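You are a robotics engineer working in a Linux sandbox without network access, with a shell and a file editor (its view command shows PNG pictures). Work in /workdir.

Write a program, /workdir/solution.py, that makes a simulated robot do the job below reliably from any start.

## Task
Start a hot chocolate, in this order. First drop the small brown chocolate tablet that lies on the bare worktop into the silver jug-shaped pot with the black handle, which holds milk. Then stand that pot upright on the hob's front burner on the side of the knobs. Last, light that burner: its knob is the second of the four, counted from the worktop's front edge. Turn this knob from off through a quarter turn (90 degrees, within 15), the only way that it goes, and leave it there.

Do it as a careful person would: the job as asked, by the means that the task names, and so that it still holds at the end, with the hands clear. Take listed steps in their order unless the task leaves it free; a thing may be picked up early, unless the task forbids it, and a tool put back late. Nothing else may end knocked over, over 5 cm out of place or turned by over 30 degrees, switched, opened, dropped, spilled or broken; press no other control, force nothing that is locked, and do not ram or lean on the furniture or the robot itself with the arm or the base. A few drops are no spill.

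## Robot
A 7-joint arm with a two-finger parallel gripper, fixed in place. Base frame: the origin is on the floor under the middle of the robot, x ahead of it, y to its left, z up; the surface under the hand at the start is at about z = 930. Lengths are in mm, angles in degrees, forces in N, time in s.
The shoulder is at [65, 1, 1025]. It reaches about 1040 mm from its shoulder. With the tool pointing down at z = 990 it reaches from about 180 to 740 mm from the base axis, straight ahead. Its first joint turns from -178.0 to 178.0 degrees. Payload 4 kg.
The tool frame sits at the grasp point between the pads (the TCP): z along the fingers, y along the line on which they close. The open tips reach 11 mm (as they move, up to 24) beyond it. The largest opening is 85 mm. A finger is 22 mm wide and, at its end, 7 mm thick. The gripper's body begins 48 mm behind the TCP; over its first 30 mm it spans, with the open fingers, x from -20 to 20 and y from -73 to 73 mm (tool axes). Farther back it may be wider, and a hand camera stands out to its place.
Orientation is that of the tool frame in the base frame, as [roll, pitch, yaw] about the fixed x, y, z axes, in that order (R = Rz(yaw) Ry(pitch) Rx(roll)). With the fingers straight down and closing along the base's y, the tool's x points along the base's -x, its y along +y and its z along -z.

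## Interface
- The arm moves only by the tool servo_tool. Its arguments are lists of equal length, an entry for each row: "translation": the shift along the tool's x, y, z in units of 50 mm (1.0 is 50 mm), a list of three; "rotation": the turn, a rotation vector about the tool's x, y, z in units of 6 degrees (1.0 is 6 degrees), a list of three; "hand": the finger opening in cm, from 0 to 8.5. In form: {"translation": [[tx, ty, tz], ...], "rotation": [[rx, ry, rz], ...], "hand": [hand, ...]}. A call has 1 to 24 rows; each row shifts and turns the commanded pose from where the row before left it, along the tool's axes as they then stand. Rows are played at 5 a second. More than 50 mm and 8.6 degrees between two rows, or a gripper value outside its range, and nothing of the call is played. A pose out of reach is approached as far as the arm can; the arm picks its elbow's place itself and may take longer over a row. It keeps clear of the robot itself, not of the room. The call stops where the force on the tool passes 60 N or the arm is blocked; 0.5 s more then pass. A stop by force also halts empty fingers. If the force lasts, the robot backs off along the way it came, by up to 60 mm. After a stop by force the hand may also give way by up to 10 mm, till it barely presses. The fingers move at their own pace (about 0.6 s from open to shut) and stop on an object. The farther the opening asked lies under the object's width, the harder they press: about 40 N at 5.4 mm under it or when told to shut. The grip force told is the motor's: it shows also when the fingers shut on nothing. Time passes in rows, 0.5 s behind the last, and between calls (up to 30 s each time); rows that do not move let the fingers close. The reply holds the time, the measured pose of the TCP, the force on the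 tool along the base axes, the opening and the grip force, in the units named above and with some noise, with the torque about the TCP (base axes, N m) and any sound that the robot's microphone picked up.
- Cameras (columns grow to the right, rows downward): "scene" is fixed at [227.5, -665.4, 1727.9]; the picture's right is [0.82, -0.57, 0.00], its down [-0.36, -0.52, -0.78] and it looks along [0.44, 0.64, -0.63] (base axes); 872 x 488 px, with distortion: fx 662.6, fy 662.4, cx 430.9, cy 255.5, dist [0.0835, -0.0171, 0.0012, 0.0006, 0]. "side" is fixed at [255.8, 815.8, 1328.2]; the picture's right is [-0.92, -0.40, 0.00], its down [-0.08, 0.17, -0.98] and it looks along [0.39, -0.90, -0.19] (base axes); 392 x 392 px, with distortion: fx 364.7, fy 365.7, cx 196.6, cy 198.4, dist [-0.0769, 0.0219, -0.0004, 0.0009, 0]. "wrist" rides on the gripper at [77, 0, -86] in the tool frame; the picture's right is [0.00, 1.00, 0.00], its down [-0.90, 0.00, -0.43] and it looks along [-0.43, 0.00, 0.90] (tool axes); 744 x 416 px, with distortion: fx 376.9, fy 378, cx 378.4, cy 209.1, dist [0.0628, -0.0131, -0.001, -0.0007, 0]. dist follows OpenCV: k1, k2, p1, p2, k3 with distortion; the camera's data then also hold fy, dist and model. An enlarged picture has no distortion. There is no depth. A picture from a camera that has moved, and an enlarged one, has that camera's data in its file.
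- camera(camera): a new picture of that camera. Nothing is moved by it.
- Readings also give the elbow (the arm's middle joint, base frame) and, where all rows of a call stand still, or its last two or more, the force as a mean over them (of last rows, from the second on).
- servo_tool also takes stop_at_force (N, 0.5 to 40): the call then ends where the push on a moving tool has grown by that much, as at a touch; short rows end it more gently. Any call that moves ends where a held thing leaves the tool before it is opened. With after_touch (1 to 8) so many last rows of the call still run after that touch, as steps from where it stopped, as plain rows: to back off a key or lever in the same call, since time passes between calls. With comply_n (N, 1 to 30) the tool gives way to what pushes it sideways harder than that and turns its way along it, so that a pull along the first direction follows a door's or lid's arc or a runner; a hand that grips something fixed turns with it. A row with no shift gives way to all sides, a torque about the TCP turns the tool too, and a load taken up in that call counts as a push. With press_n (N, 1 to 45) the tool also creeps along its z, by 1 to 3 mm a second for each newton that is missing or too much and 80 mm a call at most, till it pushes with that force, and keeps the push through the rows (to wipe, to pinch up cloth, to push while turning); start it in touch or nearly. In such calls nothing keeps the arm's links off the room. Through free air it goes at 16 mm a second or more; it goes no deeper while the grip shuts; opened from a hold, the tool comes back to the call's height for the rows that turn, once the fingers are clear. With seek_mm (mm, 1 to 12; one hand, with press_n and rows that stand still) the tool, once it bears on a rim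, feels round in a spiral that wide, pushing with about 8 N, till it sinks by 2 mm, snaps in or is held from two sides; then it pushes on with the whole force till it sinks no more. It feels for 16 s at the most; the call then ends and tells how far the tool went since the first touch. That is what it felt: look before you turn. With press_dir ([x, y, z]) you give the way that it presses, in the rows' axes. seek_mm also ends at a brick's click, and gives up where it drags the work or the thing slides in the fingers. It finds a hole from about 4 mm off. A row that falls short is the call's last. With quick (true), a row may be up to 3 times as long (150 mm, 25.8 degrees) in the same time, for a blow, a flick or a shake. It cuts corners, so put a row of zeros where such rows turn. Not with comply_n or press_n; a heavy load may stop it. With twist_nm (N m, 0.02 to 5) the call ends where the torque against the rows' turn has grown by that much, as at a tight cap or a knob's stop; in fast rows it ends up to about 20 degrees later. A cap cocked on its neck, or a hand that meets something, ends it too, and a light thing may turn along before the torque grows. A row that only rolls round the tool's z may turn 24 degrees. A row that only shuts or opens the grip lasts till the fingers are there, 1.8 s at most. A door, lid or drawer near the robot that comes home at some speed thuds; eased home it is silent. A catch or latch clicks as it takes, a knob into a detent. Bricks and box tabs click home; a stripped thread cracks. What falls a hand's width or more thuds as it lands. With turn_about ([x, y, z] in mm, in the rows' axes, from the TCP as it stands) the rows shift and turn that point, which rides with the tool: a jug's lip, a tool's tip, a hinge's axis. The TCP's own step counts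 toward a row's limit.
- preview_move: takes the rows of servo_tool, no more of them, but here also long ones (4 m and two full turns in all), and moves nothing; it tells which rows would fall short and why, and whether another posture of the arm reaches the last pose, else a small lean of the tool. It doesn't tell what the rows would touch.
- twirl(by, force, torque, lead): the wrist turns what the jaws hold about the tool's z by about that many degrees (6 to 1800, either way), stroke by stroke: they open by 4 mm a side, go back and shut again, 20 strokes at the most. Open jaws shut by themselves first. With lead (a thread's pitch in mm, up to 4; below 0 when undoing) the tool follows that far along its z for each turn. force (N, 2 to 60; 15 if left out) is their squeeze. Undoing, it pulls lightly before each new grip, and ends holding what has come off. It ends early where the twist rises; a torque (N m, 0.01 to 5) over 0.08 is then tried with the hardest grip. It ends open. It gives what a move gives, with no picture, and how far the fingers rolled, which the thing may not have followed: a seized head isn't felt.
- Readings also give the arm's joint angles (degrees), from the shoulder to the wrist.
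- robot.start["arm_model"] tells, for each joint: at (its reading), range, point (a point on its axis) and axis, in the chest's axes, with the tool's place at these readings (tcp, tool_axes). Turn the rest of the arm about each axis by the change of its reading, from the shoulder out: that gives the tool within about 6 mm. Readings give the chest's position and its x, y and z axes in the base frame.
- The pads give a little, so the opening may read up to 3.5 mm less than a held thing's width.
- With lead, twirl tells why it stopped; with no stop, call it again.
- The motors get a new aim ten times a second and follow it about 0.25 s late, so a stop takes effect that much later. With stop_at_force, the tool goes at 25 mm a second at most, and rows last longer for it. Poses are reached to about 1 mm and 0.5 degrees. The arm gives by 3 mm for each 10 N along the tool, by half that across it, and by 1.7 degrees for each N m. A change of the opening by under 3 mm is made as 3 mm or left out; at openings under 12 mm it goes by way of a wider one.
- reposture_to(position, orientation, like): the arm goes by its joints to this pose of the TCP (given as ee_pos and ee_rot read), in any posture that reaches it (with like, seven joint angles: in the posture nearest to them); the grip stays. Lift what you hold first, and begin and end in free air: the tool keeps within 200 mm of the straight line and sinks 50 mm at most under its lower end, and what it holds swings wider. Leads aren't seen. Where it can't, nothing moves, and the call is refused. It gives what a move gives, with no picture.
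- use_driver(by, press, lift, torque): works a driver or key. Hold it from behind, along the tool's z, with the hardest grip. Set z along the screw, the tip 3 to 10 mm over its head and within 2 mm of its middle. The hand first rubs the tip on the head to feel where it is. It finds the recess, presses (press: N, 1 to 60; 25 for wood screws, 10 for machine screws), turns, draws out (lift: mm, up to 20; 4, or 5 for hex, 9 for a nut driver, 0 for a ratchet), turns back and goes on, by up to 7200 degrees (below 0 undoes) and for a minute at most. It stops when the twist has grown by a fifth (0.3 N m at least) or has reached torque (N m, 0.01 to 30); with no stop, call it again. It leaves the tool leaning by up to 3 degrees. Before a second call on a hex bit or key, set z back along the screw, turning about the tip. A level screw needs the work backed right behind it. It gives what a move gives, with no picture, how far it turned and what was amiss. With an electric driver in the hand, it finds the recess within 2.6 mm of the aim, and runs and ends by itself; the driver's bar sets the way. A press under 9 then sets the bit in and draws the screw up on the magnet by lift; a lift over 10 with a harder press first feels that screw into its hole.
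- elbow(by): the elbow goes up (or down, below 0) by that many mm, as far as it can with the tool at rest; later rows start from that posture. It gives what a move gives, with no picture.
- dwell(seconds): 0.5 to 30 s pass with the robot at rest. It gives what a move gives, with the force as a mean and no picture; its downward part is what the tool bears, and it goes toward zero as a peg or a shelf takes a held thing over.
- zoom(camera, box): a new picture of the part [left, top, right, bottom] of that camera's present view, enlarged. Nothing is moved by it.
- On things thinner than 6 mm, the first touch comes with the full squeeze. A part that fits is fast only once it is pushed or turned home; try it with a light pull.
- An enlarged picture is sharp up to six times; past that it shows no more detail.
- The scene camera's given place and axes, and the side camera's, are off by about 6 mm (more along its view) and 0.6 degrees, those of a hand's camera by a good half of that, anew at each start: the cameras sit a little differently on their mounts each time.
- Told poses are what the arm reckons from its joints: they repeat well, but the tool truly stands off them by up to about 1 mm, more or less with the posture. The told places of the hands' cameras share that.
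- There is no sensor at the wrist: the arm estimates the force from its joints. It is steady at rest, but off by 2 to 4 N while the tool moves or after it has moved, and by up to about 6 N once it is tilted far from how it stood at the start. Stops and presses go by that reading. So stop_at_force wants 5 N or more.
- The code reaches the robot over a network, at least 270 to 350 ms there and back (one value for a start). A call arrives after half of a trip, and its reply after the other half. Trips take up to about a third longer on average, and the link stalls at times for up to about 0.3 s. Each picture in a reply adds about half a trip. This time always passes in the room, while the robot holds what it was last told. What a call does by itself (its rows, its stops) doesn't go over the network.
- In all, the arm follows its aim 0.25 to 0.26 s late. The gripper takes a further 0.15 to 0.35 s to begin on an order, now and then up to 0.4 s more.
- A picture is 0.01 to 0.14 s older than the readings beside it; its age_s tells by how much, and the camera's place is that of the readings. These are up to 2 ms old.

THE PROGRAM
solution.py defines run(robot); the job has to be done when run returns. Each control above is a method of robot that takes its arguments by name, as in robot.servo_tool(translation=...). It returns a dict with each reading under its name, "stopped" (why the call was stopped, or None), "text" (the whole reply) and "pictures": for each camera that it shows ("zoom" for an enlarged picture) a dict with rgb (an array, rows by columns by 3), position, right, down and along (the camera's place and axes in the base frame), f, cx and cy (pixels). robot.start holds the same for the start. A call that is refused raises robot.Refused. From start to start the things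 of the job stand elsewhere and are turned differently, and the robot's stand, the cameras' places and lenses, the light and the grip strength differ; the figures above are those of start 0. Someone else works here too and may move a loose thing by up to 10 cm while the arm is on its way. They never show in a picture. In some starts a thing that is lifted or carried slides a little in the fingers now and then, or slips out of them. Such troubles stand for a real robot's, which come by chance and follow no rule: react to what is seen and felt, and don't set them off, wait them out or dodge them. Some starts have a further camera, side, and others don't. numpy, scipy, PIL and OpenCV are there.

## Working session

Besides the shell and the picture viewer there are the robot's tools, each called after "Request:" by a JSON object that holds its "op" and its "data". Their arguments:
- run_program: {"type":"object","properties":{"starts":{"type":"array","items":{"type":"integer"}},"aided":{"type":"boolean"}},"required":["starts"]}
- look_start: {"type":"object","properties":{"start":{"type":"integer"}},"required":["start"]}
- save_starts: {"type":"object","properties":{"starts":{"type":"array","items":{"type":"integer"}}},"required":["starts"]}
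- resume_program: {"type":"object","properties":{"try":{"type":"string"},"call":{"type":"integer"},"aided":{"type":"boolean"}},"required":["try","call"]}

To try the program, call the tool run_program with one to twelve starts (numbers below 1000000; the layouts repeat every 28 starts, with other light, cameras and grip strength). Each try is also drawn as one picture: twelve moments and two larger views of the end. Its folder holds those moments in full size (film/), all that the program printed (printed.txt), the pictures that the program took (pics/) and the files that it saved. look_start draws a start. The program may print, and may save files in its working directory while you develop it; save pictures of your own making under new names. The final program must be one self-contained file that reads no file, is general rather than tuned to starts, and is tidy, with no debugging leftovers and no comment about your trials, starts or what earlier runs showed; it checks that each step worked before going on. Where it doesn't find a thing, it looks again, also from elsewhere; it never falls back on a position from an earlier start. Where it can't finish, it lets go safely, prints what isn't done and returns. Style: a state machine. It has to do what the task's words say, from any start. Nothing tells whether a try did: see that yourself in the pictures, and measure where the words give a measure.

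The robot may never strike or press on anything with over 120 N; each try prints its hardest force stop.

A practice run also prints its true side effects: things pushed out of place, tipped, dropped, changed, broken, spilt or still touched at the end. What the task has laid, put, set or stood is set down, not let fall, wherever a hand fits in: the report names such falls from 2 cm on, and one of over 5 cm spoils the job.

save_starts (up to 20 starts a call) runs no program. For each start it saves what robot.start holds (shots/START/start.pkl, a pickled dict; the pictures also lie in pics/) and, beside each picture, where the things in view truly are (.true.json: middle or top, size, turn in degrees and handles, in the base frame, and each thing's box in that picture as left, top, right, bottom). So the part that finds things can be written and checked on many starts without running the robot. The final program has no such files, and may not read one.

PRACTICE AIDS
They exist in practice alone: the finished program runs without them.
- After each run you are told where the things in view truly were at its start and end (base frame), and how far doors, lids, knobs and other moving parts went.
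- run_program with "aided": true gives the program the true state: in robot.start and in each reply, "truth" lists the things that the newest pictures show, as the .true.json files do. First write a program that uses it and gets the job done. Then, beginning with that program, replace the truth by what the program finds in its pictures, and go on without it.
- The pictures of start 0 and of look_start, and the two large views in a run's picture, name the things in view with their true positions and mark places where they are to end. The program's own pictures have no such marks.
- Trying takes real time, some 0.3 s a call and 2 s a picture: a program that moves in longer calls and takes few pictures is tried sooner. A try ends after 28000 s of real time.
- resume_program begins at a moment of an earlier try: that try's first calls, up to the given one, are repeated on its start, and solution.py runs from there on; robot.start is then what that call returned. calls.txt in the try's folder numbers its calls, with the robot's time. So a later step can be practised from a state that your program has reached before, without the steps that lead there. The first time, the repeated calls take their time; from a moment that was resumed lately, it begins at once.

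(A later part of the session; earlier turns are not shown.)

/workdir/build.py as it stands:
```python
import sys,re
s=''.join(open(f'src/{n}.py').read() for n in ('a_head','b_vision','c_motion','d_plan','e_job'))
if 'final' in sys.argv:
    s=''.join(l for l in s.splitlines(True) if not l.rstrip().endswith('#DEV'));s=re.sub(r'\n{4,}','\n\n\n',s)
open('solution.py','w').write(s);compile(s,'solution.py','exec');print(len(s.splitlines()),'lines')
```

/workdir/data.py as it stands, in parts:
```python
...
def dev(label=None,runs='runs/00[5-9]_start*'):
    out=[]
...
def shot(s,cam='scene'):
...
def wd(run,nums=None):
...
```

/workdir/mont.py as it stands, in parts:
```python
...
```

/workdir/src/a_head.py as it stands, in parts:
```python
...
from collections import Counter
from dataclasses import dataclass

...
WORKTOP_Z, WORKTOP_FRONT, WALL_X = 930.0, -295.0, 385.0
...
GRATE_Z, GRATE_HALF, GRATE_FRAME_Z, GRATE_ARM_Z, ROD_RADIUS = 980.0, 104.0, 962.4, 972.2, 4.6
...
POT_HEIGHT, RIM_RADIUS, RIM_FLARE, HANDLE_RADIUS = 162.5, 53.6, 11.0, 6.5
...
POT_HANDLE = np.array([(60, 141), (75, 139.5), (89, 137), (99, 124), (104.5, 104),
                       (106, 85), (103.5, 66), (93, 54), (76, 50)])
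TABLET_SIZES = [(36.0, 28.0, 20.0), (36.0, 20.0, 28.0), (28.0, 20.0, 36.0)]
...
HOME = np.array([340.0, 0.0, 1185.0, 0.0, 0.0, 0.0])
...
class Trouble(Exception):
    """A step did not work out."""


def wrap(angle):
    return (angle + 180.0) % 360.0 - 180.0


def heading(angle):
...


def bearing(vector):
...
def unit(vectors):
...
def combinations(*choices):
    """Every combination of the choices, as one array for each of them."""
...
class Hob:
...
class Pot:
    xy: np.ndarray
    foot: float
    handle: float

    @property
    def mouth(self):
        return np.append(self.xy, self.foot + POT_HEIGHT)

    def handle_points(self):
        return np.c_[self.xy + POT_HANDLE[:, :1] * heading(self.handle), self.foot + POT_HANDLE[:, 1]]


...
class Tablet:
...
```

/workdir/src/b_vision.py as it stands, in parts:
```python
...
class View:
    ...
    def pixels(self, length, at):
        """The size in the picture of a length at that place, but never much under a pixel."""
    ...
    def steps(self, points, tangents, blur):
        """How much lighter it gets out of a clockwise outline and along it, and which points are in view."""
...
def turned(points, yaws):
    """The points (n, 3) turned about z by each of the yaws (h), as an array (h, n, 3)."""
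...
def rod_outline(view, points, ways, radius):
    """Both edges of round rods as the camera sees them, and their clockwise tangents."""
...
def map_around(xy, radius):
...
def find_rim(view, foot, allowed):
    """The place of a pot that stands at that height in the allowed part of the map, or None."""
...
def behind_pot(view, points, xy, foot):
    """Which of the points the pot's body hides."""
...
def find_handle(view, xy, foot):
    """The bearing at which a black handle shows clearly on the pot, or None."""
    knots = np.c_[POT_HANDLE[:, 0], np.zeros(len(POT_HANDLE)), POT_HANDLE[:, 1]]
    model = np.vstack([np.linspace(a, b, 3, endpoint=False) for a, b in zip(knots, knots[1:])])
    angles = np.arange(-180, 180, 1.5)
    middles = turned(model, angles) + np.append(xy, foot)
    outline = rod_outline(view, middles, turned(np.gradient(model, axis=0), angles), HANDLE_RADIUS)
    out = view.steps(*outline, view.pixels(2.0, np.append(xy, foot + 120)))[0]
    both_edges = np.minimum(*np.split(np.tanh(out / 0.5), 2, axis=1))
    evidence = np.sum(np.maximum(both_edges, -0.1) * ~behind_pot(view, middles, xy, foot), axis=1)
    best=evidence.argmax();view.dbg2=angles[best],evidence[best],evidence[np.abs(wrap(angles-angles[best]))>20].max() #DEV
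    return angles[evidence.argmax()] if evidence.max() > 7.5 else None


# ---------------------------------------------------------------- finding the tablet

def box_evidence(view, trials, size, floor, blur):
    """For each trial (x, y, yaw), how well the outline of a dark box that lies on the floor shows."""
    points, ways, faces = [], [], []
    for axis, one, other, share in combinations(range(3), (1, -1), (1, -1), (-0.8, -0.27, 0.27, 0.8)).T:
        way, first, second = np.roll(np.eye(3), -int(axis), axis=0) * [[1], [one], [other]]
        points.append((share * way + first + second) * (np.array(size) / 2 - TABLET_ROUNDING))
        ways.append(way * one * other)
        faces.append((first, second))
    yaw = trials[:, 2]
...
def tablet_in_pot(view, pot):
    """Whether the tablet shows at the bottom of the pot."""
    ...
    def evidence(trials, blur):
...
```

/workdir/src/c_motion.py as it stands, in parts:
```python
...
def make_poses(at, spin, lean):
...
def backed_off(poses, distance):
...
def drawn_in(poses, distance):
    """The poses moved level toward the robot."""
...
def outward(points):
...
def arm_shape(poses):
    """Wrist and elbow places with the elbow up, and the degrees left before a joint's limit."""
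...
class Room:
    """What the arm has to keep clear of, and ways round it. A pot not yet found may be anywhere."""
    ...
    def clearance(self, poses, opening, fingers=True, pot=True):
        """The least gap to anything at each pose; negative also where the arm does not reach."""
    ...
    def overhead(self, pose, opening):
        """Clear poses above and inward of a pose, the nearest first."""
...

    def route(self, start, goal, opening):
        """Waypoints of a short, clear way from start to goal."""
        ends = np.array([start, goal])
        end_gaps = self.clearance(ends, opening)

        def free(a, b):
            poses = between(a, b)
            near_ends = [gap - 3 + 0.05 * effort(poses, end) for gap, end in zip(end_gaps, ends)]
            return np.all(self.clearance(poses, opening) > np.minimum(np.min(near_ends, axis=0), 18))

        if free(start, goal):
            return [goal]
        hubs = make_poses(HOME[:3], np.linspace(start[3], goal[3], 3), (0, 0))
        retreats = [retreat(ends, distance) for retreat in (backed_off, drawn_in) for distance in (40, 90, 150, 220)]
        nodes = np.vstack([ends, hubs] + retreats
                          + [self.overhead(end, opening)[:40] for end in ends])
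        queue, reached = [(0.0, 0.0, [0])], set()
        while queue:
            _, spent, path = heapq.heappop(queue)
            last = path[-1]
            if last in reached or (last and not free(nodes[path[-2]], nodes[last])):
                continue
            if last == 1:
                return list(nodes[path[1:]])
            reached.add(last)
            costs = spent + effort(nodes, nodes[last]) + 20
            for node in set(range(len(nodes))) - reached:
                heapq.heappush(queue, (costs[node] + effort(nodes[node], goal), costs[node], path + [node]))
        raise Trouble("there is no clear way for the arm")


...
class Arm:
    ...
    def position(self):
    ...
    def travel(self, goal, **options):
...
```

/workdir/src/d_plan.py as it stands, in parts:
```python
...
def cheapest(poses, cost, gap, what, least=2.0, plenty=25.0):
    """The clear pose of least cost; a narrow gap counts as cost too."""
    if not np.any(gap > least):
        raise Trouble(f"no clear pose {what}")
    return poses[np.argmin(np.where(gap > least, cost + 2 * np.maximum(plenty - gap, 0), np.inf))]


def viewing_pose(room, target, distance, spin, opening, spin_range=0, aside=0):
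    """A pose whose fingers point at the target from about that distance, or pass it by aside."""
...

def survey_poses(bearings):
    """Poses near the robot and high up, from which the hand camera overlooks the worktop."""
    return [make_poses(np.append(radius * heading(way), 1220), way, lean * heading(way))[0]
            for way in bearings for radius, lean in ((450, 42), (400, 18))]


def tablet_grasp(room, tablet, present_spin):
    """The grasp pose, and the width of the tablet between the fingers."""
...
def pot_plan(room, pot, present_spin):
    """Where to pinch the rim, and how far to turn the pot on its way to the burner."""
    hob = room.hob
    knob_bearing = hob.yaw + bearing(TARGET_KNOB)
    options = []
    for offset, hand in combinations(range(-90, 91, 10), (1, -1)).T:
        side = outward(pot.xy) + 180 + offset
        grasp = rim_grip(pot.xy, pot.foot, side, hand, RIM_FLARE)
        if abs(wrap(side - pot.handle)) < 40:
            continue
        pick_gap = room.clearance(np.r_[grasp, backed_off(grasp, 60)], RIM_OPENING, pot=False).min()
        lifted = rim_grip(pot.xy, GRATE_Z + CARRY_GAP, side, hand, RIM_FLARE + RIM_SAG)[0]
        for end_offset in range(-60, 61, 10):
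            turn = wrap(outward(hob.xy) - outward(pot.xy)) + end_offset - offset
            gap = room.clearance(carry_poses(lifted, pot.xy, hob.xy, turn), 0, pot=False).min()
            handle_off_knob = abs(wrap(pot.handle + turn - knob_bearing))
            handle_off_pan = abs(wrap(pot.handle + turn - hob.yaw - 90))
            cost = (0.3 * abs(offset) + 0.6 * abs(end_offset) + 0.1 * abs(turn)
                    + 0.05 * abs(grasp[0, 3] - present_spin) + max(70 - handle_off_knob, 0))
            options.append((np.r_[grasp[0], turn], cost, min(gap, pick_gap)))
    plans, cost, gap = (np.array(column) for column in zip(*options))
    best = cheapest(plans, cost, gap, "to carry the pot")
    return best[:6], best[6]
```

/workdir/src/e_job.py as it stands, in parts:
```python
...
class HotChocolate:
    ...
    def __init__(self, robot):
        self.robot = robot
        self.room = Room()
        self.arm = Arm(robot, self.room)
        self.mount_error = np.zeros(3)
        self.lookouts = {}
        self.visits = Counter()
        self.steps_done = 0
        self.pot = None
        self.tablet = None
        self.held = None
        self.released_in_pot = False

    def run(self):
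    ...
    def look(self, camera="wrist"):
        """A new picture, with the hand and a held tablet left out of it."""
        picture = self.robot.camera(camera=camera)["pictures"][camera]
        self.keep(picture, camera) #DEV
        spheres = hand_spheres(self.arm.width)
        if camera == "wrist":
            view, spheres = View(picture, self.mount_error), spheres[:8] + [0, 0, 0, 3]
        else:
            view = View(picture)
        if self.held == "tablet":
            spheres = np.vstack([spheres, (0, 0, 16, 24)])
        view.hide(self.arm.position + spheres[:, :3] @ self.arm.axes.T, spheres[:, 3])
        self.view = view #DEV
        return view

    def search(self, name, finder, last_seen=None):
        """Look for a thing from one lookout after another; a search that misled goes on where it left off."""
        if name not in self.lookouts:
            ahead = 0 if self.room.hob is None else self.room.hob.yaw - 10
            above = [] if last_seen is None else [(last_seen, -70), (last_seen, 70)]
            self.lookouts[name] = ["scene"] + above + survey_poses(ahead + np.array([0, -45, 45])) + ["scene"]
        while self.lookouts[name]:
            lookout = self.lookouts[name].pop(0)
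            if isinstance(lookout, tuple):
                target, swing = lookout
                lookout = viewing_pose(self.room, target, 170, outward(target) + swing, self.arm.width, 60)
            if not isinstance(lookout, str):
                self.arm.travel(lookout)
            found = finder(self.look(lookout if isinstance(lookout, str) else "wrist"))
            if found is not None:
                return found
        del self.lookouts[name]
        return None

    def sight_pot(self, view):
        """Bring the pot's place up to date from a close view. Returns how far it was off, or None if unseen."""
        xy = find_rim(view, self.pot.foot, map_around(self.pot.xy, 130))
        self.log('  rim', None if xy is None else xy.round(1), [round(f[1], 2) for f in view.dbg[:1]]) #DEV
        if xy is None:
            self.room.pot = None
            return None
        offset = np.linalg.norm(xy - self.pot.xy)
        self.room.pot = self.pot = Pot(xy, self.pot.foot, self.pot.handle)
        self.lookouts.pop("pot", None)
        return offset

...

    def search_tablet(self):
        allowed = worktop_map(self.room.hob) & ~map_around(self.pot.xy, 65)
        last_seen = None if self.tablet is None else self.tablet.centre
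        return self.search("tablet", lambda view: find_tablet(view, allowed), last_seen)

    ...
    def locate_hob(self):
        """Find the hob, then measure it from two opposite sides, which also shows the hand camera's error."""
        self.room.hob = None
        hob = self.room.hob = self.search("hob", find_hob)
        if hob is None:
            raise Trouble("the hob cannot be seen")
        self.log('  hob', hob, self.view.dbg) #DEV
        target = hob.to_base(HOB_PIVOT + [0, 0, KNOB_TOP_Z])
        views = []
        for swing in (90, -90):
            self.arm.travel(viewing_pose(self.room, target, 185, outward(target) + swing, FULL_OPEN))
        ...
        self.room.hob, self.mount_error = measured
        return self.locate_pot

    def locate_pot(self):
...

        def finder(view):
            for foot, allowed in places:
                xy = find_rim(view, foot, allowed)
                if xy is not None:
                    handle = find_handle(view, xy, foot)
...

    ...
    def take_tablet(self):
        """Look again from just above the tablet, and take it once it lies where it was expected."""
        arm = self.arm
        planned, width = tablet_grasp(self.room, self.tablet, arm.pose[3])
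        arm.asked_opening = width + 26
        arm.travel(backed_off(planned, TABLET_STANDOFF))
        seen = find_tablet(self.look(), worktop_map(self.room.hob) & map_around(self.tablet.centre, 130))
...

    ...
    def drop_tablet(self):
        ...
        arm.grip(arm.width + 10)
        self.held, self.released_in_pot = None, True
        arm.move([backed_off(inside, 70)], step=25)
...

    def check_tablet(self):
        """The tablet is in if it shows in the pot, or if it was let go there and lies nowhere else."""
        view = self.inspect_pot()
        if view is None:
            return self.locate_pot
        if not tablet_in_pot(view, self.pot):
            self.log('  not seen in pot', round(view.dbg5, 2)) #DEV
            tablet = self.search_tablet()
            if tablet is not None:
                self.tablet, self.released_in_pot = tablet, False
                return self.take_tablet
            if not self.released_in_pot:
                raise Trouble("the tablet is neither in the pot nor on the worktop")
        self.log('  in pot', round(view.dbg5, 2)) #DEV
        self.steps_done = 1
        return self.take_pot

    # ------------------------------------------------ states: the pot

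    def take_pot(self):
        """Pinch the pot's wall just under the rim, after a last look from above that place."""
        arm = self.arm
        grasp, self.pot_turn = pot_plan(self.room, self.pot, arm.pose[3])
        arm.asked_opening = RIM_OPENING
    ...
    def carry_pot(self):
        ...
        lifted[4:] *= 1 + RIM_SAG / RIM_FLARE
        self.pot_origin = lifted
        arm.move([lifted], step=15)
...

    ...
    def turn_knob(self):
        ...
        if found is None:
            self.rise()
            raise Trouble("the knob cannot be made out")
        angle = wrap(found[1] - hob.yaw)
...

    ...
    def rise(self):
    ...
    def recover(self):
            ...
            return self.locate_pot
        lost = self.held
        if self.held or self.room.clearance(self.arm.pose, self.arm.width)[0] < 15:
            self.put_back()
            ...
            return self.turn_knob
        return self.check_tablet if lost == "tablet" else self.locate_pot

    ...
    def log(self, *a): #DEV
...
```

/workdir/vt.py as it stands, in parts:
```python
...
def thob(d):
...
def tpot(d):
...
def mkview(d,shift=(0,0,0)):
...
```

```bash
cd /workdir && cat > t17.py <<'E'
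from vt import *
room=Room();room.hob=Hob(np.array([695.996,206.174]),-0.218);room.pot=Pot(np.array([550,-214.2]),930.,61.5)
tab=Tablet(np.array([823.79,-323.57,940]),74.7,TABLET_SIZES[0])
start=np.array([549.1,-188.2,1182.8,-92.4,0.1,-0.3])
g,w=tablet_grasp(room,tab,start[3]);print(g,w)
goal=backed_off(g,50)
print(room.clearance(np.array([start,goal]),85),room.clearance(np.array([start,goal]),w+26))
for op in (85,62):
    try: print(room.route(start,goal,op))
    except Trouble as e: print(e)
for d in (40,90,150,220): print(d,room.clearance(backed_off(goal[None],d),85),room.clearance(drawn_in(goal[None],d),85))
print(room.overhead(goal,85)[:5])
E
python t17.py; cat plantest.py
```

```text
[ 813.9 -320.9  956.9  -15.3   38.6  -10.6] 36.0
[50.5 17. ] [50.5 17. ]
there is no clear way for the arm
there is no clear way for the arm
40 [19.6] [15.]
90 [9.4] [-28.3]
150 [34.7] [-69.6]
220 [76.7] [-74.]
[[ 727.8 -288.6 1060.   -15.3   27.5  -11.9]
 [ 727.8 -288.6 1142.5  -15.3   36.7  -15.9]
 [ 727.8 -288.6 1142.5  -15.3   27.5  -11.9]
 [ 672.7 -264.8 1060.   -15.3    9.2   -4. ]
 [ 727.8 -288.6 1167.5  -15.3   36.7  -15.9]]
import numpy as np,pickle,time
src=''.join(open(f'src/{n}.py').read() for n in ('a_head','c_motion','d_plan'));exec(src)
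from camlib import truth
np.set_printoptions(precision=0,suppress=True,linewidth=200)
def things(s):
    T=truth(s);b=T['front right burner'];p=T['chocolate pot'];t=T['chocolate tablet']
    return Hob(np.array(b['top'][:2]),wrap(b['yaw']+180)),Pot(np.array(p['centre'][:2])+23.3*heading(p['yaw']),930.,wrap(p['yaw']+180)),Tablet(np.array(t['centre']),t['yaw'],TABLET_SIZES[0])
if __name__=='__main__':
  for s in range(28):
    t0=time.time();room=Room();room.hob,room.pot,tab=things(s);hob=room.hob;pot=room.pot
    tg=hob.to_base([50,-125,967]);o=outward(tg)
    v1=viewing_pose(room,tg,185,o+90,85);v2=viewing_pose(room,tg,185,o-90,85)
    n=[len(room.route(HOME,v1,85)),len(room.route(v1,v2,85))]
    g,w=tablet_grasp(room,tab,0);pre=backed_off(g,80);n.append(len(room.route(v2,pre,60)))
    vp=viewing_pose(room,pot.mouth,75,g[3],28,60);n.append(len(room.route(g+[0,0,25,0,0,0],vp,28)))
    pg,turn=pot_plan(room,pot,vp[3]);n.append(len(room.route(vp,backed_off(pg,60),40)))
    room.pot=Pot(hob.xy,980.,pot.handle+turn)
    k=knob_turn(room,hob.to_base([*TARGET_KNOB,0])[:2],0,90)
    print(s,'v',v1[3:],v2[3:],'tab',g[2:],w,'skew',round(wrap((g[3]-tab.yaw)*4)/4),room.clearance(g,60,fingers=False),'pot',pg[3:],round(turn),'h',round(wrap(room.pot.handle-hob.yaw)),'knob',k[0][2:],room.clearance(k,36,fingers=False).min().round(),n,round(time.time()-t0,1))
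```

```bash
cd /workdir && cat > t18.py <<'E'
from vt import *
import sys
def handle_evidence(view, xy, foot):
    knots = np.c_[POT_HANDLE[:, 0], np.zeros(len(POT_HANDLE)), POT_HANDLE[:, 1]]
    model = np.vstack([np.linspace(a, b, 3, endpoint=False) for a, b in zip(knots, knots[1:])])
    angles = np.arange(-180, 180, 1.5)
    middles = turned(model, angles) + np.append(xy, foot)
    ways=turned(np.gradient(model, axis=0), angles)
    points,tangents = rod_outline(view, middles, ways, HANDLE_RADIUS)
    out = view.steps(points,tangents, view.pixels(2.0, np.append(xy, foot + 120)))[0]
    sight=unit(points-view.position)
    apart=np.linalg.norm(np.cross(middles[:,None]-view.position,sight[:,:,None]),axis=-1).min(-1)
    shown=(apart>0.75*HANDLE_RADIUS)&~behind_pot(view, points, xy, foot)
    length=np.linalg.norm(np.cross(tangents,sight),axis=-1)*shown
    e=np.tanh(out/0.5)*length
    a,b=(x.sum(1) for x in np.split(e,2,axis=1))
    la,lb=(x.sum(1) for x in np.split(length,2,axis=1))
    return angles,np.minimum(a/np.maximum(la,30),b/np.maximum(lb,30)),a+b,la+lb
def rep(name,v,xy,foot,h):
    an,fr,tot,L=handle_evidence(v,xy,foot)
    near=np.abs(wrap(an-h))<12;far=np.abs(wrap(an-h))>25
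    sc=fr*np.sqrt(L/100)
    i=np.where(near,sc,-9).argmax();j=np.where(far,sc,-9).argmax()
    find_handle(v,xy,foot)
    print(name,'true fr %.2f L %.0f sc %.2f err %.0f | false fr %.2f L %.0f sc %.2f | old'%(fr[i],L[i],sc[i],wrap(an[i]-h),fr[j],L[j],sc[j]),'%.1f'%v.dbg2[1],'ok' if abs(wrap(v.dbg2[0]-h))<12 else 'WRONG','  <<<' if sc[j]>sc[i] else '')
if __name__=='__main__':
  for run,h,nums in (('007_start0',63,[5,6,7,9,10,11,13,22,23,24,25,26,27,28]),('007_start2',-95,[5,6,7,11,12,13])):
    for d in wd(run,nums):
        v=mkview(d,d['shift']);xy=find_rim(v,930.,map_around(np.array([550,-214.] if h==63 else [495,-51.]),50))
        if xy is not None: rep(d['name'],v,xy,930.,h)
  for d in dev(['potview','over','dropped','prepot','home']):
    p=tpot(d);v=mkview(d);xy=find_rim(v,p.foot,map_around(p.xy,50))
    if xy is not None: rep(d['name'],v,xy,p.foot,p.handle)
E
python t18.py
```

```text
007s0:5 true fr 0.46 L 129 sc 0.52 err -2 | false fr 0.18 L 48 sc 0.12 | old 6.0 ok 
007s0:6 true fr 0.26 L 136 sc 0.31 err -3 | false fr 0.08 L 63 sc 0.07 | old 3.8 WRONG 
007s0:7 true fr 0.11 L 57 sc 0.09 err 0 | false fr 0.05 L 76 sc 0.04 | old 8.7 ok 
007s0:9 true fr 0.09 L 26 sc 0.05 err -3 | false fr 0.08 L 205 sc 0.11 | old 5.3 ok   <<<
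007s0:10 true fr 0.53 L 129 sc 0.61 err -2 | false fr 0.18 L 48 sc 0.12 | old 7.2 ok 
007s0:11 true fr 0.26 L 136 sc 0.30 err -3 | false fr 0.09 L 63 sc 0.07 | old 4.0 WRONG 
007s0:13 true fr 0.93 L 196 sc 1.30 err -2 | false fr 0.07 L 193 sc 0.10 | old 22.1 ok 
007s0:22 true fr 0.87 L 174 sc 1.14 err -2 | false fr 0.08 L 75 sc 0.07 | old 18.9 ok 
007s0:23 true fr 0.22 L 135 sc 0.25 err -3 | false fr 0.07 L 71 sc 0.06 | old 2.2 ok 
007s0:24 true fr 0.16 L 106 sc 0.17 err -3 | false fr 0.03 L 74 sc 0.02 | old 4.7 ok 
007s0:25 true fr 0.01 L 142 sc 0.01 err -8 | false fr 0.14 L 57 sc 0.10 | old 1.2 WRONG   <<<
007s0:26 true fr 0.00 L 113 sc 0.00 err -10 | false fr 0.02 L 63 sc 0.02 | old 1.5 WRONG   <<<
007s0:27 true fr 0.00 L 47 sc 0.00 err -9 | false fr 0.04 L 63 sc 0.03 | old 4.1 ok   <<<
007s0:28 true fr 0.00 L 44 sc 0.00 err -8 | false fr 0.06 L 67 sc 0.05 | old 3.0 ok   <<<
007s2:5 true fr 0.18 L 98 sc 0.18 err 4 | false fr 0.05 L 76 sc 0.05 | old 4.7 ok 
007s2:6 true fr 0.06 L 86 sc 0.05 err 0 | false fr 0.43 L 59 sc 0.33 | old 5.9 WRONG   <<<
007s2:7 true fr 0.62 L 149 sc 0.75 err 0 | false fr 0.05 L 142 sc 0.06 | old 9.8 ok 
007s2:11 true fr 0.32 L 96 sc 0.32 err 4 | false fr 0.11 L 125 sc 0.12 | old 3.8 ok 
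007s2:12 true fr 0.64 L 150 sc 0.78 err 0 | false fr 0.04 L 152 sc 0.05 | old 9.5 ok 
007s2:13 true fr 0.03 L 13 sc 0.01 err -1 | false fr 0.16 L 112 sc 0.17 | old 0.9 ok   <<<
05s1:01_home true fr 0.85 L 199 sc 1.20 err -1 | false fr 0.17 L 63 sc 0.13 | old 18.4 ok 
05s1:04_potview true fr 0.03 L 35 sc 0.02 err -2 | false fr 0.04 L 91 sc 0.03 | old 3.0 ok   <<<
05s3:01_home true fr 0.74 L 169 sc 0.96 err -1 | false fr 0.10 L 190 sc 0.13 | old 11.2 ok 
05s3:04_potview true fr 0.92 L 173 sc 1.21 err 0 | false fr 0.19 L 91 sc 0.18 | old 21.2 ok 
05s3:08_over true fr 0.89 L 178 sc 1.19 err 0 | false fr 0.11 L 172 sc 0.15 | old 19.1 ok 
05s3:10_dropped true fr 0.87 L 181 sc 1.18 err 0 | false fr 0.09 L 153 sc 0.11 | old 19.2 ok 
05s3:11_prepot true fr 0.77 L 128 sc 0.87 err -1 | false fr 0.19 L 28 sc 0.10 | old 14.9 ok 
05s6:01_home true fr 0.19 L 56 sc 0.14 err -11 | false fr 0.06 L 187 sc 0.08 | old 4.5 ok 
05s6:04_potview true fr 0.02 L 31 sc 0.01 err 12 | false fr 0.06 L 155 sc 0.07 | old 3.5 ok   <<<
05s6:08_over true fr 0.83 L 177 sc 1.11 err 1 | false fr 0.01 L 168 sc 0.01 | old 18.6 ok 
05s6:10_dropped true fr 0.85 L 177 sc 1.13 err 1 | false fr 0.14 L 47 sc 0.09 | old 19.0 ok 
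05s6:11_prepot true fr 0.41 L 179 sc 0.55 err -0 | false fr 0.04 L 192 sc 0.06 | old 7.1 ok 
05s7:01_home true fr 0.87 L 184 sc 1.18 err 2 | false fr 0.08 L 184 sc 0.10 | old 20.1 ok 
05s7:04_potview true fr 0.81 L 173 sc 1.07 err 0 | false fr 0.14 L 171 sc 0.19 | old 17.7 ok 
05s7:08_over true fr 0.76 L 170 sc 0.99 err 2 | false fr 0.13 L 122 sc 0.15 | old 16.7 ok 
05s7:10_dropped true fr 0.79 L 170 sc 1.03 err 2 | false fr 0.17 L 122 sc 0.19 | old 16.6 ok 
05s7:11_prepot true fr 0.00 L 24 sc 0.00 err -4 | false fr 0.17 L 28 sc 0.09 | old 3.0 WRONG   <<<
06s1:01_home true fr 0.85 L 199 sc 1.20 err -1 | false fr 0.17 L 63 sc 0.13 | old 18.4 ok 
06s1:04_potview true fr 0.03 L 35 sc 0.02 err -4 | false fr 0.05 L 75 sc 0.04 | old 3.1 ok   <<<
06s10:01_home true fr 0.95 L 201 sc 1.35 err -3 | false fr 0.34 L 56 sc 0.25 | old 22.4 ok 
06s10:04_potview true fr 0.31 L 91 sc 0.30 err 0 | false fr 0.14 L 176 sc 0.19 | old 4.8 ok 
06s10:08_over true fr 0.00 L 37 sc 0.00 err -10 | false fr 0.07 L 182 sc 0.09 | old 0.2 WRONG   <<<
06s10:10_dropped true fr 0.00 L 31 sc 0.00 err -9 | false fr 0.07 L 182 sc 0.09 | old 0.3 WRONG   <<<
06s10:11_prepot true fr 0.53 L 187 sc 0.73 err -2 | false fr 0.17 L 28 sc 0.09 | old 10.2 ok 
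06s11:01_home true fr 0.90 L 189 sc 1.24 err -2 | false fr 0.10 L 170 sc 0.13 | old 21.4 ok 
06s11:04_potview true fr 0.00 L 34 sc 0.00 err -9 | false fr 0.08 L 165 sc 0.10 | old 2.1 ok   <<<
06s2:01_home true fr 0.12 L 52 sc 0.09 err -2 | false fr 0.10 L 157 sc 0.13 | old 1.7 WRONG   <<<
06s2:04_potview true fr 0.26 L 97 sc 0.26 err 5 | false fr 0.14 L 137 sc 0.16 | old 4.0 WRONG 
06s2:08_over true fr 0.22 L 97 sc 0.21 err 5 | false fr 0.11 L 141 sc 0.12 | old 3.3 WRONG 
06s2:10_dropped true fr 0.23 L 97 sc 0.22 err 6 | false fr 0.11 L 141 sc 0.14 | old 3.5 WRONG 
06s2:11_prepot true fr 0.00 L 15 sc 0.00 err -2 | false fr 0.11 L 198 sc 0.15 | old 1.8 WRONG   <<<
06s4:01_home true fr 0.93 L 194 sc 1.29 err 2 | false fr 0.07 L 178 sc 0.10 | old 22.1 ok 
06s4:04_potview true fr 0.87 L 172 sc 1.14 err -0 | false fr 0.07 L 117 sc 0.07 | old 19.8 ok 
06s4:08_over true fr 0.88 L 172 sc 1.16 err 1 | false fr 0.04 L 123 sc 0.04 | old 19.8 ok 
06s4:10_dropped true fr 0.88 L 172 sc 1.15 err -0 | false fr 0.05 L 123 sc 0.05 | old 20.0 ok 
06s4:11_prepot true fr 0.23 L 64 sc 0.18 err -4 | false fr 0.13 L 197 sc 0.18 | old 4.8 ok 
06s5:01_home true fr 0.93 L 178 sc 1.24 err -2 | false fr 0.03 L 70 sc 0.03 | old 21.2 ok 
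06s5:04_potview true fr 0.30 L 122 sc 0.34 err -3 | false fr 0.05 L 122 sc 0.06 | old 4.3 ok 
06s5:08_over true fr 0.00 L 31 sc 0.00 err 9 | false fr 0.06 L 138 sc 0.07 | old 0.6 WRONG   <<<
06s5:10_dropped true fr 0.10 L 43 sc 0.06 err -9 | false fr 0.04 L 138 sc 0.05 | old 0.6 WRONG 
06s5:11_prepot true fr 0.52 L 198 sc 0.74 err -2 | false fr 0.10 L 158 sc 0.12 | old 9.5 ok 
06s8:01_home true fr 0.92 L 188 sc 1.26 err -0 | false fr 0.18 L 184 sc 0.25 | old 18.7 ok 
06s8:04_potview true fr 0.70 L 169 sc 0.91 err -0 | false fr 0.08 L 137 sc 0.09 | old 14.4 ok 
06s8:08_over true fr 0.00 L 34 sc 0.00 err -8 | false fr 0.17 L 75 sc 0.15 | old 1.4 WRONG   <<<
06s8:10_dropped true fr 0.09 L 43 sc 0.06 err 4 | false fr 0.16 L 76 sc 0.14 | old 1.0 ok   <<<
06s8:11_prepot true fr 0.47 L 187 sc 0.64 err -2 | false fr 0.18 L 115 sc 0.20 | old 8.5 ok 
06s9:01_home true fr 0.70 L 112 sc 0.74 err 1 | false fr 0.04 L 57 sc 0.03 | old 7.9 ok 
06s9:04_potview true fr 0.85 L 163 sc 1.08 err 1 | false fr 0.11 L 176 sc 0.15 | old 16.9 ok 
```

```bash
cd /workdir && python - <<'E'
import re
def sub(f,a,b):
    s=open(f).read();assert s.count(a)==1,(f,a,s.count(a));open(f,'w').write(s.replace(a,b))
sub('src/c_motion.py','''    def route(self, start, goal, opening):
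        """Waypoints of a short, clear way from start to goal."""
        ends = np.array([start, goal])''','''    def route(self, start, goal, opening):
        """Waypoints of a short, clear way from start to goal; a narrow way only if there is no other."""
        for margin in (18.0, 6.0):
            waypoints = self.shortest_way(start, goal, opening, margin)
            if waypoints:
                return waypoints
        raise Trouble("there is no clear way for the arm")

    def shortest_way(self, start, goal, opening, margin):
        ends = np.array([start, goal])''')
sub('src/c_motion.py','np.minimum(np.min(near_ends, axis=0), 18))','np.minimum(np.min(near_ends, axis=0), margin))')
sub('src/c_motion.py','''        retreats = [retreat(ends, distance) for retreat in (backed_off, drawn_in) for distance in (40, 90, 150, 220)]
        nodes = np.vstack([ends, hubs] + retreats
                          + [self.overhead(end, opening)[:40] for end in ends])
''','''        retreats = [drawn_in(backed_off(ends, distance * (1 - level)), distance * level)
                    for distance, level in combinations((40, 90, 150, 220), (0, 0.25, 0.5, 1)).T]
        nodes = np.vstack([ends, hubs] + retreats + [self.overhead(end, opening)[:40] for end in ends])
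''')
sub('src/c_motion.py','''path + [node]))
        raise Trouble("there is no clear way for the arm")
''','''path + [node]))
        return None
''')
sub('src/d_plan.py','''            handle_off_pan = abs(wrap(pot.handle + turn - hob.yaw - 90))
''','')
sub('src/d_plan.py','''    return [make_poses(np.append(radius * heading(way), 1220), way, lean * heading(way))[0]
            for way in bearings for radius, lean in ((450, 42), (400, 18))]''','''    return [make_poses(np.append(470 * heading(way), 1220), way, lean * heading(way))[0]
            for way in bearings for lean in (54, 32)]''')
E
python t17.py; cat > t19.py <<'E'
from vt import *
for s in (0,6,14,15):
    d=shot(s);room=Room();room.hob=thob(d)
    P=np.array(survey_poses(room.hob.yaw-10+np.array([0,-45,45])))
    print(room.clearance(P,85),arm_shape(P)[2],[len(room.route(HOME,p,85)) for p in P])
E
python t19.py
```

```text
[ 813.9 -320.9  956.9  -15.3   38.6  -10.6] 36.0
[50.5 17. ] [50.5 17. ]
[array([ 727.8, -288.6, 1142.5,  -15.3,   27.5,  -11.9]), array([ 755.1, -303.3, 1018.2,  -15.3,   38.6,  -10.6]), array([ 782.9, -312.4,  995.2,  -15.3,   38.6,  -10.6])]
[array([ 727.8, -288.6, 1142.5,  -15.3,   27.5,  -11.9]), array([ 755.1, -303.3, 1018.2,  -15.3,   38.6,  -10.6]), array([ 782.9, -312.4,  995.2,  -15.3,   38.6,  -10.6])]
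40 [19.6] [15.]
90 [9.4] [-28.3]
150 [34.7] [-69.6]
220 [76.7] [-74.]
[[ 727.8 -288.6 1060.   -15.3   27.5  -11.9]
 [ 727.8 -288.6 1142.5  -15.3   36.7  -15.9]
 [ 727.8 -288.6 1142.5  -15.3   27.5  -11.9]
 [ 672.7 -264.8 1060.   -15.3    9.2   -4. ]
 [ 727.8 -288.6 1167.5  -15.3   36.7  -15.9]]
[111.8 109.7 111.8 109.7 111.8 109.7] [15.4 46.7 16.1 47.5 16.  47.4] [1, 1, 1, 1, 1, 1]
[111.8 109.7 111.8 109.7 111.8 109.7] [16.1 47.5 14.  47.2 15.4 46.7] [1, 1, 1, 1, 1, 1]
[111.8 109.7 111.8 109.7 111.8 109.7] [15.4 46.7 16.1 47.5 16.  47.4] [1, 1, 1, 1, 1, 1]
[111.8 109.7 111.8 109.7 111.8 109.7] [16.  47.4 15.4 46.7 15.3 47.3] [1, 1, 1, 1, 1, 1]
```

```bash
cd /workdir && python - <<'E'
def sub(f,a,b,n=1):
    s=open(f).read();assert s.count(a)==n,(f,a,s.count(a));open(f,'w').write(s.replace(a,b))
sub('src/a_head.py','''    """A step did not work out."""
''','''    """A step did not work out."""


class NoWay(Trouble):
    """No clear pose or way was found; nothing has moved."""
''')
sub('src/a_head.py','''    handle: float

''','''    handle: float
    handle_seen: bool = False

''')
sub('src/c_motion.py','raise Trouble("there is no clear way for the arm")','raise NoWay("there is no clear way for the arm")')
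sub('src/d_plan.py','raise Trouble(f"no clear pose {what}")','raise NoWay(f"no clear pose {what}")')
f='src/e_job.py'
s=open(f).read()
a=s.index('    def search(self');b=s.index('    def search_tablet')
s=s[:a]+'''    def views_around(self, last_seen):
        """Views from one lookout after another: the scene camera, above the last known place, far and wide."""
        yield self.look("scene")
        for swing in () if last_seen is None else (-70, 70):
            with suppress(NoWay):
                self.arm.travel(viewing_pose(self.room, last_seen, 170, outward(last_seen) + swing, self.arm.width, 60))
                yield self.look()
        for pose in survey_poses(0 if self.room.hob is None else self.room.hob.yaw - 15):
            with suppress(NoWay):
                self.arm.travel(pose)
                yield self.look()
        yield self.look("scene")

    def search(self, name, finder, last_seen=None):
        """What the finder first finds, or None. A search whose find was not borne out goes on where it left off."""
        for view in self.searches.setdefault(name, self.views_around(last_seen)):
            found = finder(view)
            if found is not None:
                return found
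        del self.searches[name]
        return None

    def sight_pot(self, view):
        """Bring the pot up to date from a close view. Returns how far it was off, or None if it is not seen."""
        before = self.pot
        pot = self.room.pot = find_pot(view, before.foot, map_around(before.xy, 130))
        self.log('  rim', pot, [round(f[1], 2) for f in view.dbg[:1]], getattr(view, 'dbg2', '')) #DEV
        if pot is None:
            return None
        offset = np.linalg.norm(pot.xy - before.xy)
        if not pot.handle_seen and (before.handle_seen or pot.foot == GRATE_Z):
            pot.handle, pot.handle_seen = before.handle, before.handle_seen and offset < 8
        self.pot = pot
        self.searches.pop("pot", None)
        return offset

    def inspect_pot(self):
        """Look at the pot from close by until its rim and its handle are seen. Returns whether they were."""
        spins = list(outward(self.pot.xy) + np.array([-125, -75, -25, 25, 75, 125]))
        while spins:
            spin = min(spins, key=lambda spin: abs(abs(wrap(spin - self.pot.handle)) - 70)
                       + 0.2 * abs(spin - self.arm.pose[3]))
            spins.remove(spin)
            with suppress(NoWay):
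                self.arm.travel(viewing_pose(self.room, self.pot.mouth, 95, spin, self.arm.width, 15))
                if self.sight_pot(self.look()) is None:
                    return False
                if self.pot.handle_seen or self.pot.foot == GRATE_Z:
                    return True
        return False

'''+s[b:]
s=s.replace('self.lookouts = {}','self.searches = {}').replace('self.lookouts.pop','self.searches.pop')
a=s.index('        def finder(view):');b=s.index('        self.room.pot = None\n        pot = self.search')
s=s[:a]+'''        def finder(view):
            return next(filter(None, (find_pot(view, foot, allowed) for foot, allowed in places)), None)

'''+s[b:]
s=s.replace('''        if self.held == "tablet":
            return self.reach_over_pot
        if self.steps_done == 0 and self.released_in_pot:
            return self.check_tablet
        if self.inspect_pot() is None:
            return self.locate_pot
        return self.locate_tablet if self.steps_done == 0 else self.check_pot
''','''        if self.held == "tablet":
            return self.reach_over_pot
        if not self.inspect_pot():
            return self.locate_pot
        if self.steps_done >= 1:
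            return self.check_pot
        return self.check_tablet if self.tablet_left_hand else self.locate_tablet
''')
a=s.index('    def check_tablet');b=s.index('    # ------------------------------------------------ states: the pot')
s=s[:a]+'''    def check_tablet(self):
        """The tablet is in if it shows in the pot, or if it was let go there and lies nowhere else."""
        for swing in (0, 60, -60):
            spin = np.clip(self.arm.pose[3] + swing, *(outward(self.pot.xy) + [-120, 120]))
            self.arm.travel(viewing_pose(self.room, self.pot.mouth, 90, spin, self.arm.width, 20, aside=25))
            view = self.look()
            if self.sight_pot(view) is None:
                return self.locate_pot
            if tablet_in_pot(view, self.pot):
                self.log('  in pot', round(view.dbg5, 2)) #DEV
                break
            self.log('  not seen in pot', round(view.dbg5, 2)) #DEV
        else:
            tablet = self.search_tablet()
            if tablet is not None:
                self.tablet, self.tablet_left_hand = tablet, None
                return self.take_tablet
            if self.tablet_left_hand != "in the pot":
                raise Trouble("the tablet is neither in the pot nor on the worktop")
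        self.steps_done = 1
        return self.take_pot

'''+s[b:]
s=s.replace('        self.released_in_pot = False\n','''        self.tablet_left_hand = None
        self.pot_grasp = self.pot_lifted = self.pot_turn = None
''').replace('self.held, self.released_in_pot = None, True','self.held, self.tablet_left_hand = None, "in the pot"').replace('pot_origin','pot_lifted')
s=s.replace('''        arm = self.arm
        grasp, self.pot_turn = pot_plan''','''        arm = self.arm
        if not (self.pot.handle_seen or self.inspect_pot()):
            return self.locate_pot
        grasp, self.pot_turn = pot_plan''')
s=s.replace('''        lost = self.held
        if self.held or''','''        if self.held == "tablet":
            self.tablet_left_hand = "on the way"
        if self.held or''').replace('''        return self.check_tablet if lost == "tablet" else self.locate_pot''','''        return self.locate_pot''')
s=s.replace('''            self.rise()
        except''','''            self.arm.travel(HOME)
        except''')
assert 'released_in_pot' not in s
open(f,'w').write(s)
sub('src/a_head.py','from dataclasses','from contextlib import suppress\nfrom dataclasses')
sub('src/d_plan.py','def survey_poses(bearings):','def survey_poses(ahead):')
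sub('src/d_plan.py','for way in bearings for lean','for way in (ahead, ahead - 45, ahead + 45) for lean')
sub('src/b_vision.py','''    return angles[evidence.argmax()] if evidence.max() > 7.5 else None
''','''    return angles[evidence.argmax()] if evidence.max() > 7.5 else None


def find_pot(view, foot, allowed):
    """The pot, or None. A handle that does not show is taken to be on the far side."""
    xy = find_rim(view, foot, allowed)
    if xy is None:
        return None
    handle = find_handle(view, xy, foot) if foot == WORKTOP_Z else None
    if handle is None:
        return Pot(xy, foot, bearing(xy - view.position[:2]))
    return Pot(xy, foot, handle, handle_seen=True)
''')
E
python build.py; sed -n 55,125p src/e_job.py
```

```text
1265 lines
        view.hide(self.arm.position + spheres[:, :3] @ self.arm.axes.T, spheres[:, 3])
        self.view = view #DEV
        return view

    def views_around(self, last_seen):
        """Views from one lookout after another: the scene camera, above the last known place, far and wide."""
        yield self.look("scene")
        for swing in () if last_seen is None else (-70, 70):
            with suppress(NoWay):
                self.arm.travel(viewing_pose(self.room, last_seen, 170, outward(last_seen) + swing, self.arm.width, 60))
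                yield self.look()
        for pose in survey_poses(0 if self.room.hob is None else self.room.hob.yaw - 15):
            with suppress(NoWay):
                self.arm.travel(pose)
                yield self.look()
        yield self.look("scene")

    def search(self, name, finder, last_seen=None):
        """What the finder first finds, or None. A search whose find was not borne out goes on where it left off."""
        for view in self.searches.setdefault(name, self.views_around(last_seen)):
            found = finder(view)
            if found is not None:
                return found
        del self.searches[name]
        return None

    def sight_pot(self, view):
        """Bring the pot up to date from a close view. Returns how far it was off, or None if it is not seen."""
        before = self.pot
        pot = self.room.pot = find_pot(view, before.foot, map_around(before.xy, 130))
        self.log('  rim', pot, [round(f[1], 2) for f in view.dbg[:1]], getattr(view, 'dbg2', '')) #DEV
        if pot is None:
            return None
        offset = np.linalg.norm(pot.xy - before.xy)
        if not pot.handle_seen and (before.handle_seen or pot.foot == GRATE_Z):
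            pot.handle, pot.handle_seen = before.handle, before.handle_seen and offset < 8
        self.pot = pot
        self.searches.pop("pot", None)
        return offset

    def inspect_pot(self):
        """Look at the pot from close by until its rim and its handle are seen. Returns whether they were."""
        spins = list(outward(self.pot.xy) + np.array([-125, -75, -25, 25, 75, 125]))
        while spins:
            spin = min(spins, key=lambda spin: abs(abs(wrap(spin - self.pot.handle)) - 70)
                       + 0.2 * abs(spin - self.arm.pose[3]))
            spins.remove(spin)
            with suppress(NoWay):
                self.arm.travel(viewing_pose(self.room, self.pot.mouth, 95, spin, self.arm.width, 15))
                if self.sight_pot(self.look()) is None:
                    return False
                if self.pot.handle_seen or self.pot.foot == GRATE_Z:
                    return True
        return False

    def search_tablet(self):
        allowed = worktop_map(self.room.hob) & ~map_around(self.pot.xy, 65)
        last_seen = None if self.tablet is None else self.tablet.centre
        return self.search("tablet", lambda view: find_tablet(view, allowed), last_seen)

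    # ------------------------------------------------ states: taking stock

    def unfold(self):
        self.arm.asked_opening = FULL_OPEN
        self.arm.unfold()
        return self.locate_hob

    def locate_hob(self):
        """Find the hob, then measure it from two opposite sides, which also shows the hand camera's error."""
        self.room.hob = None
        hob = self.room.hob = self.search("hob", find_hob)
```

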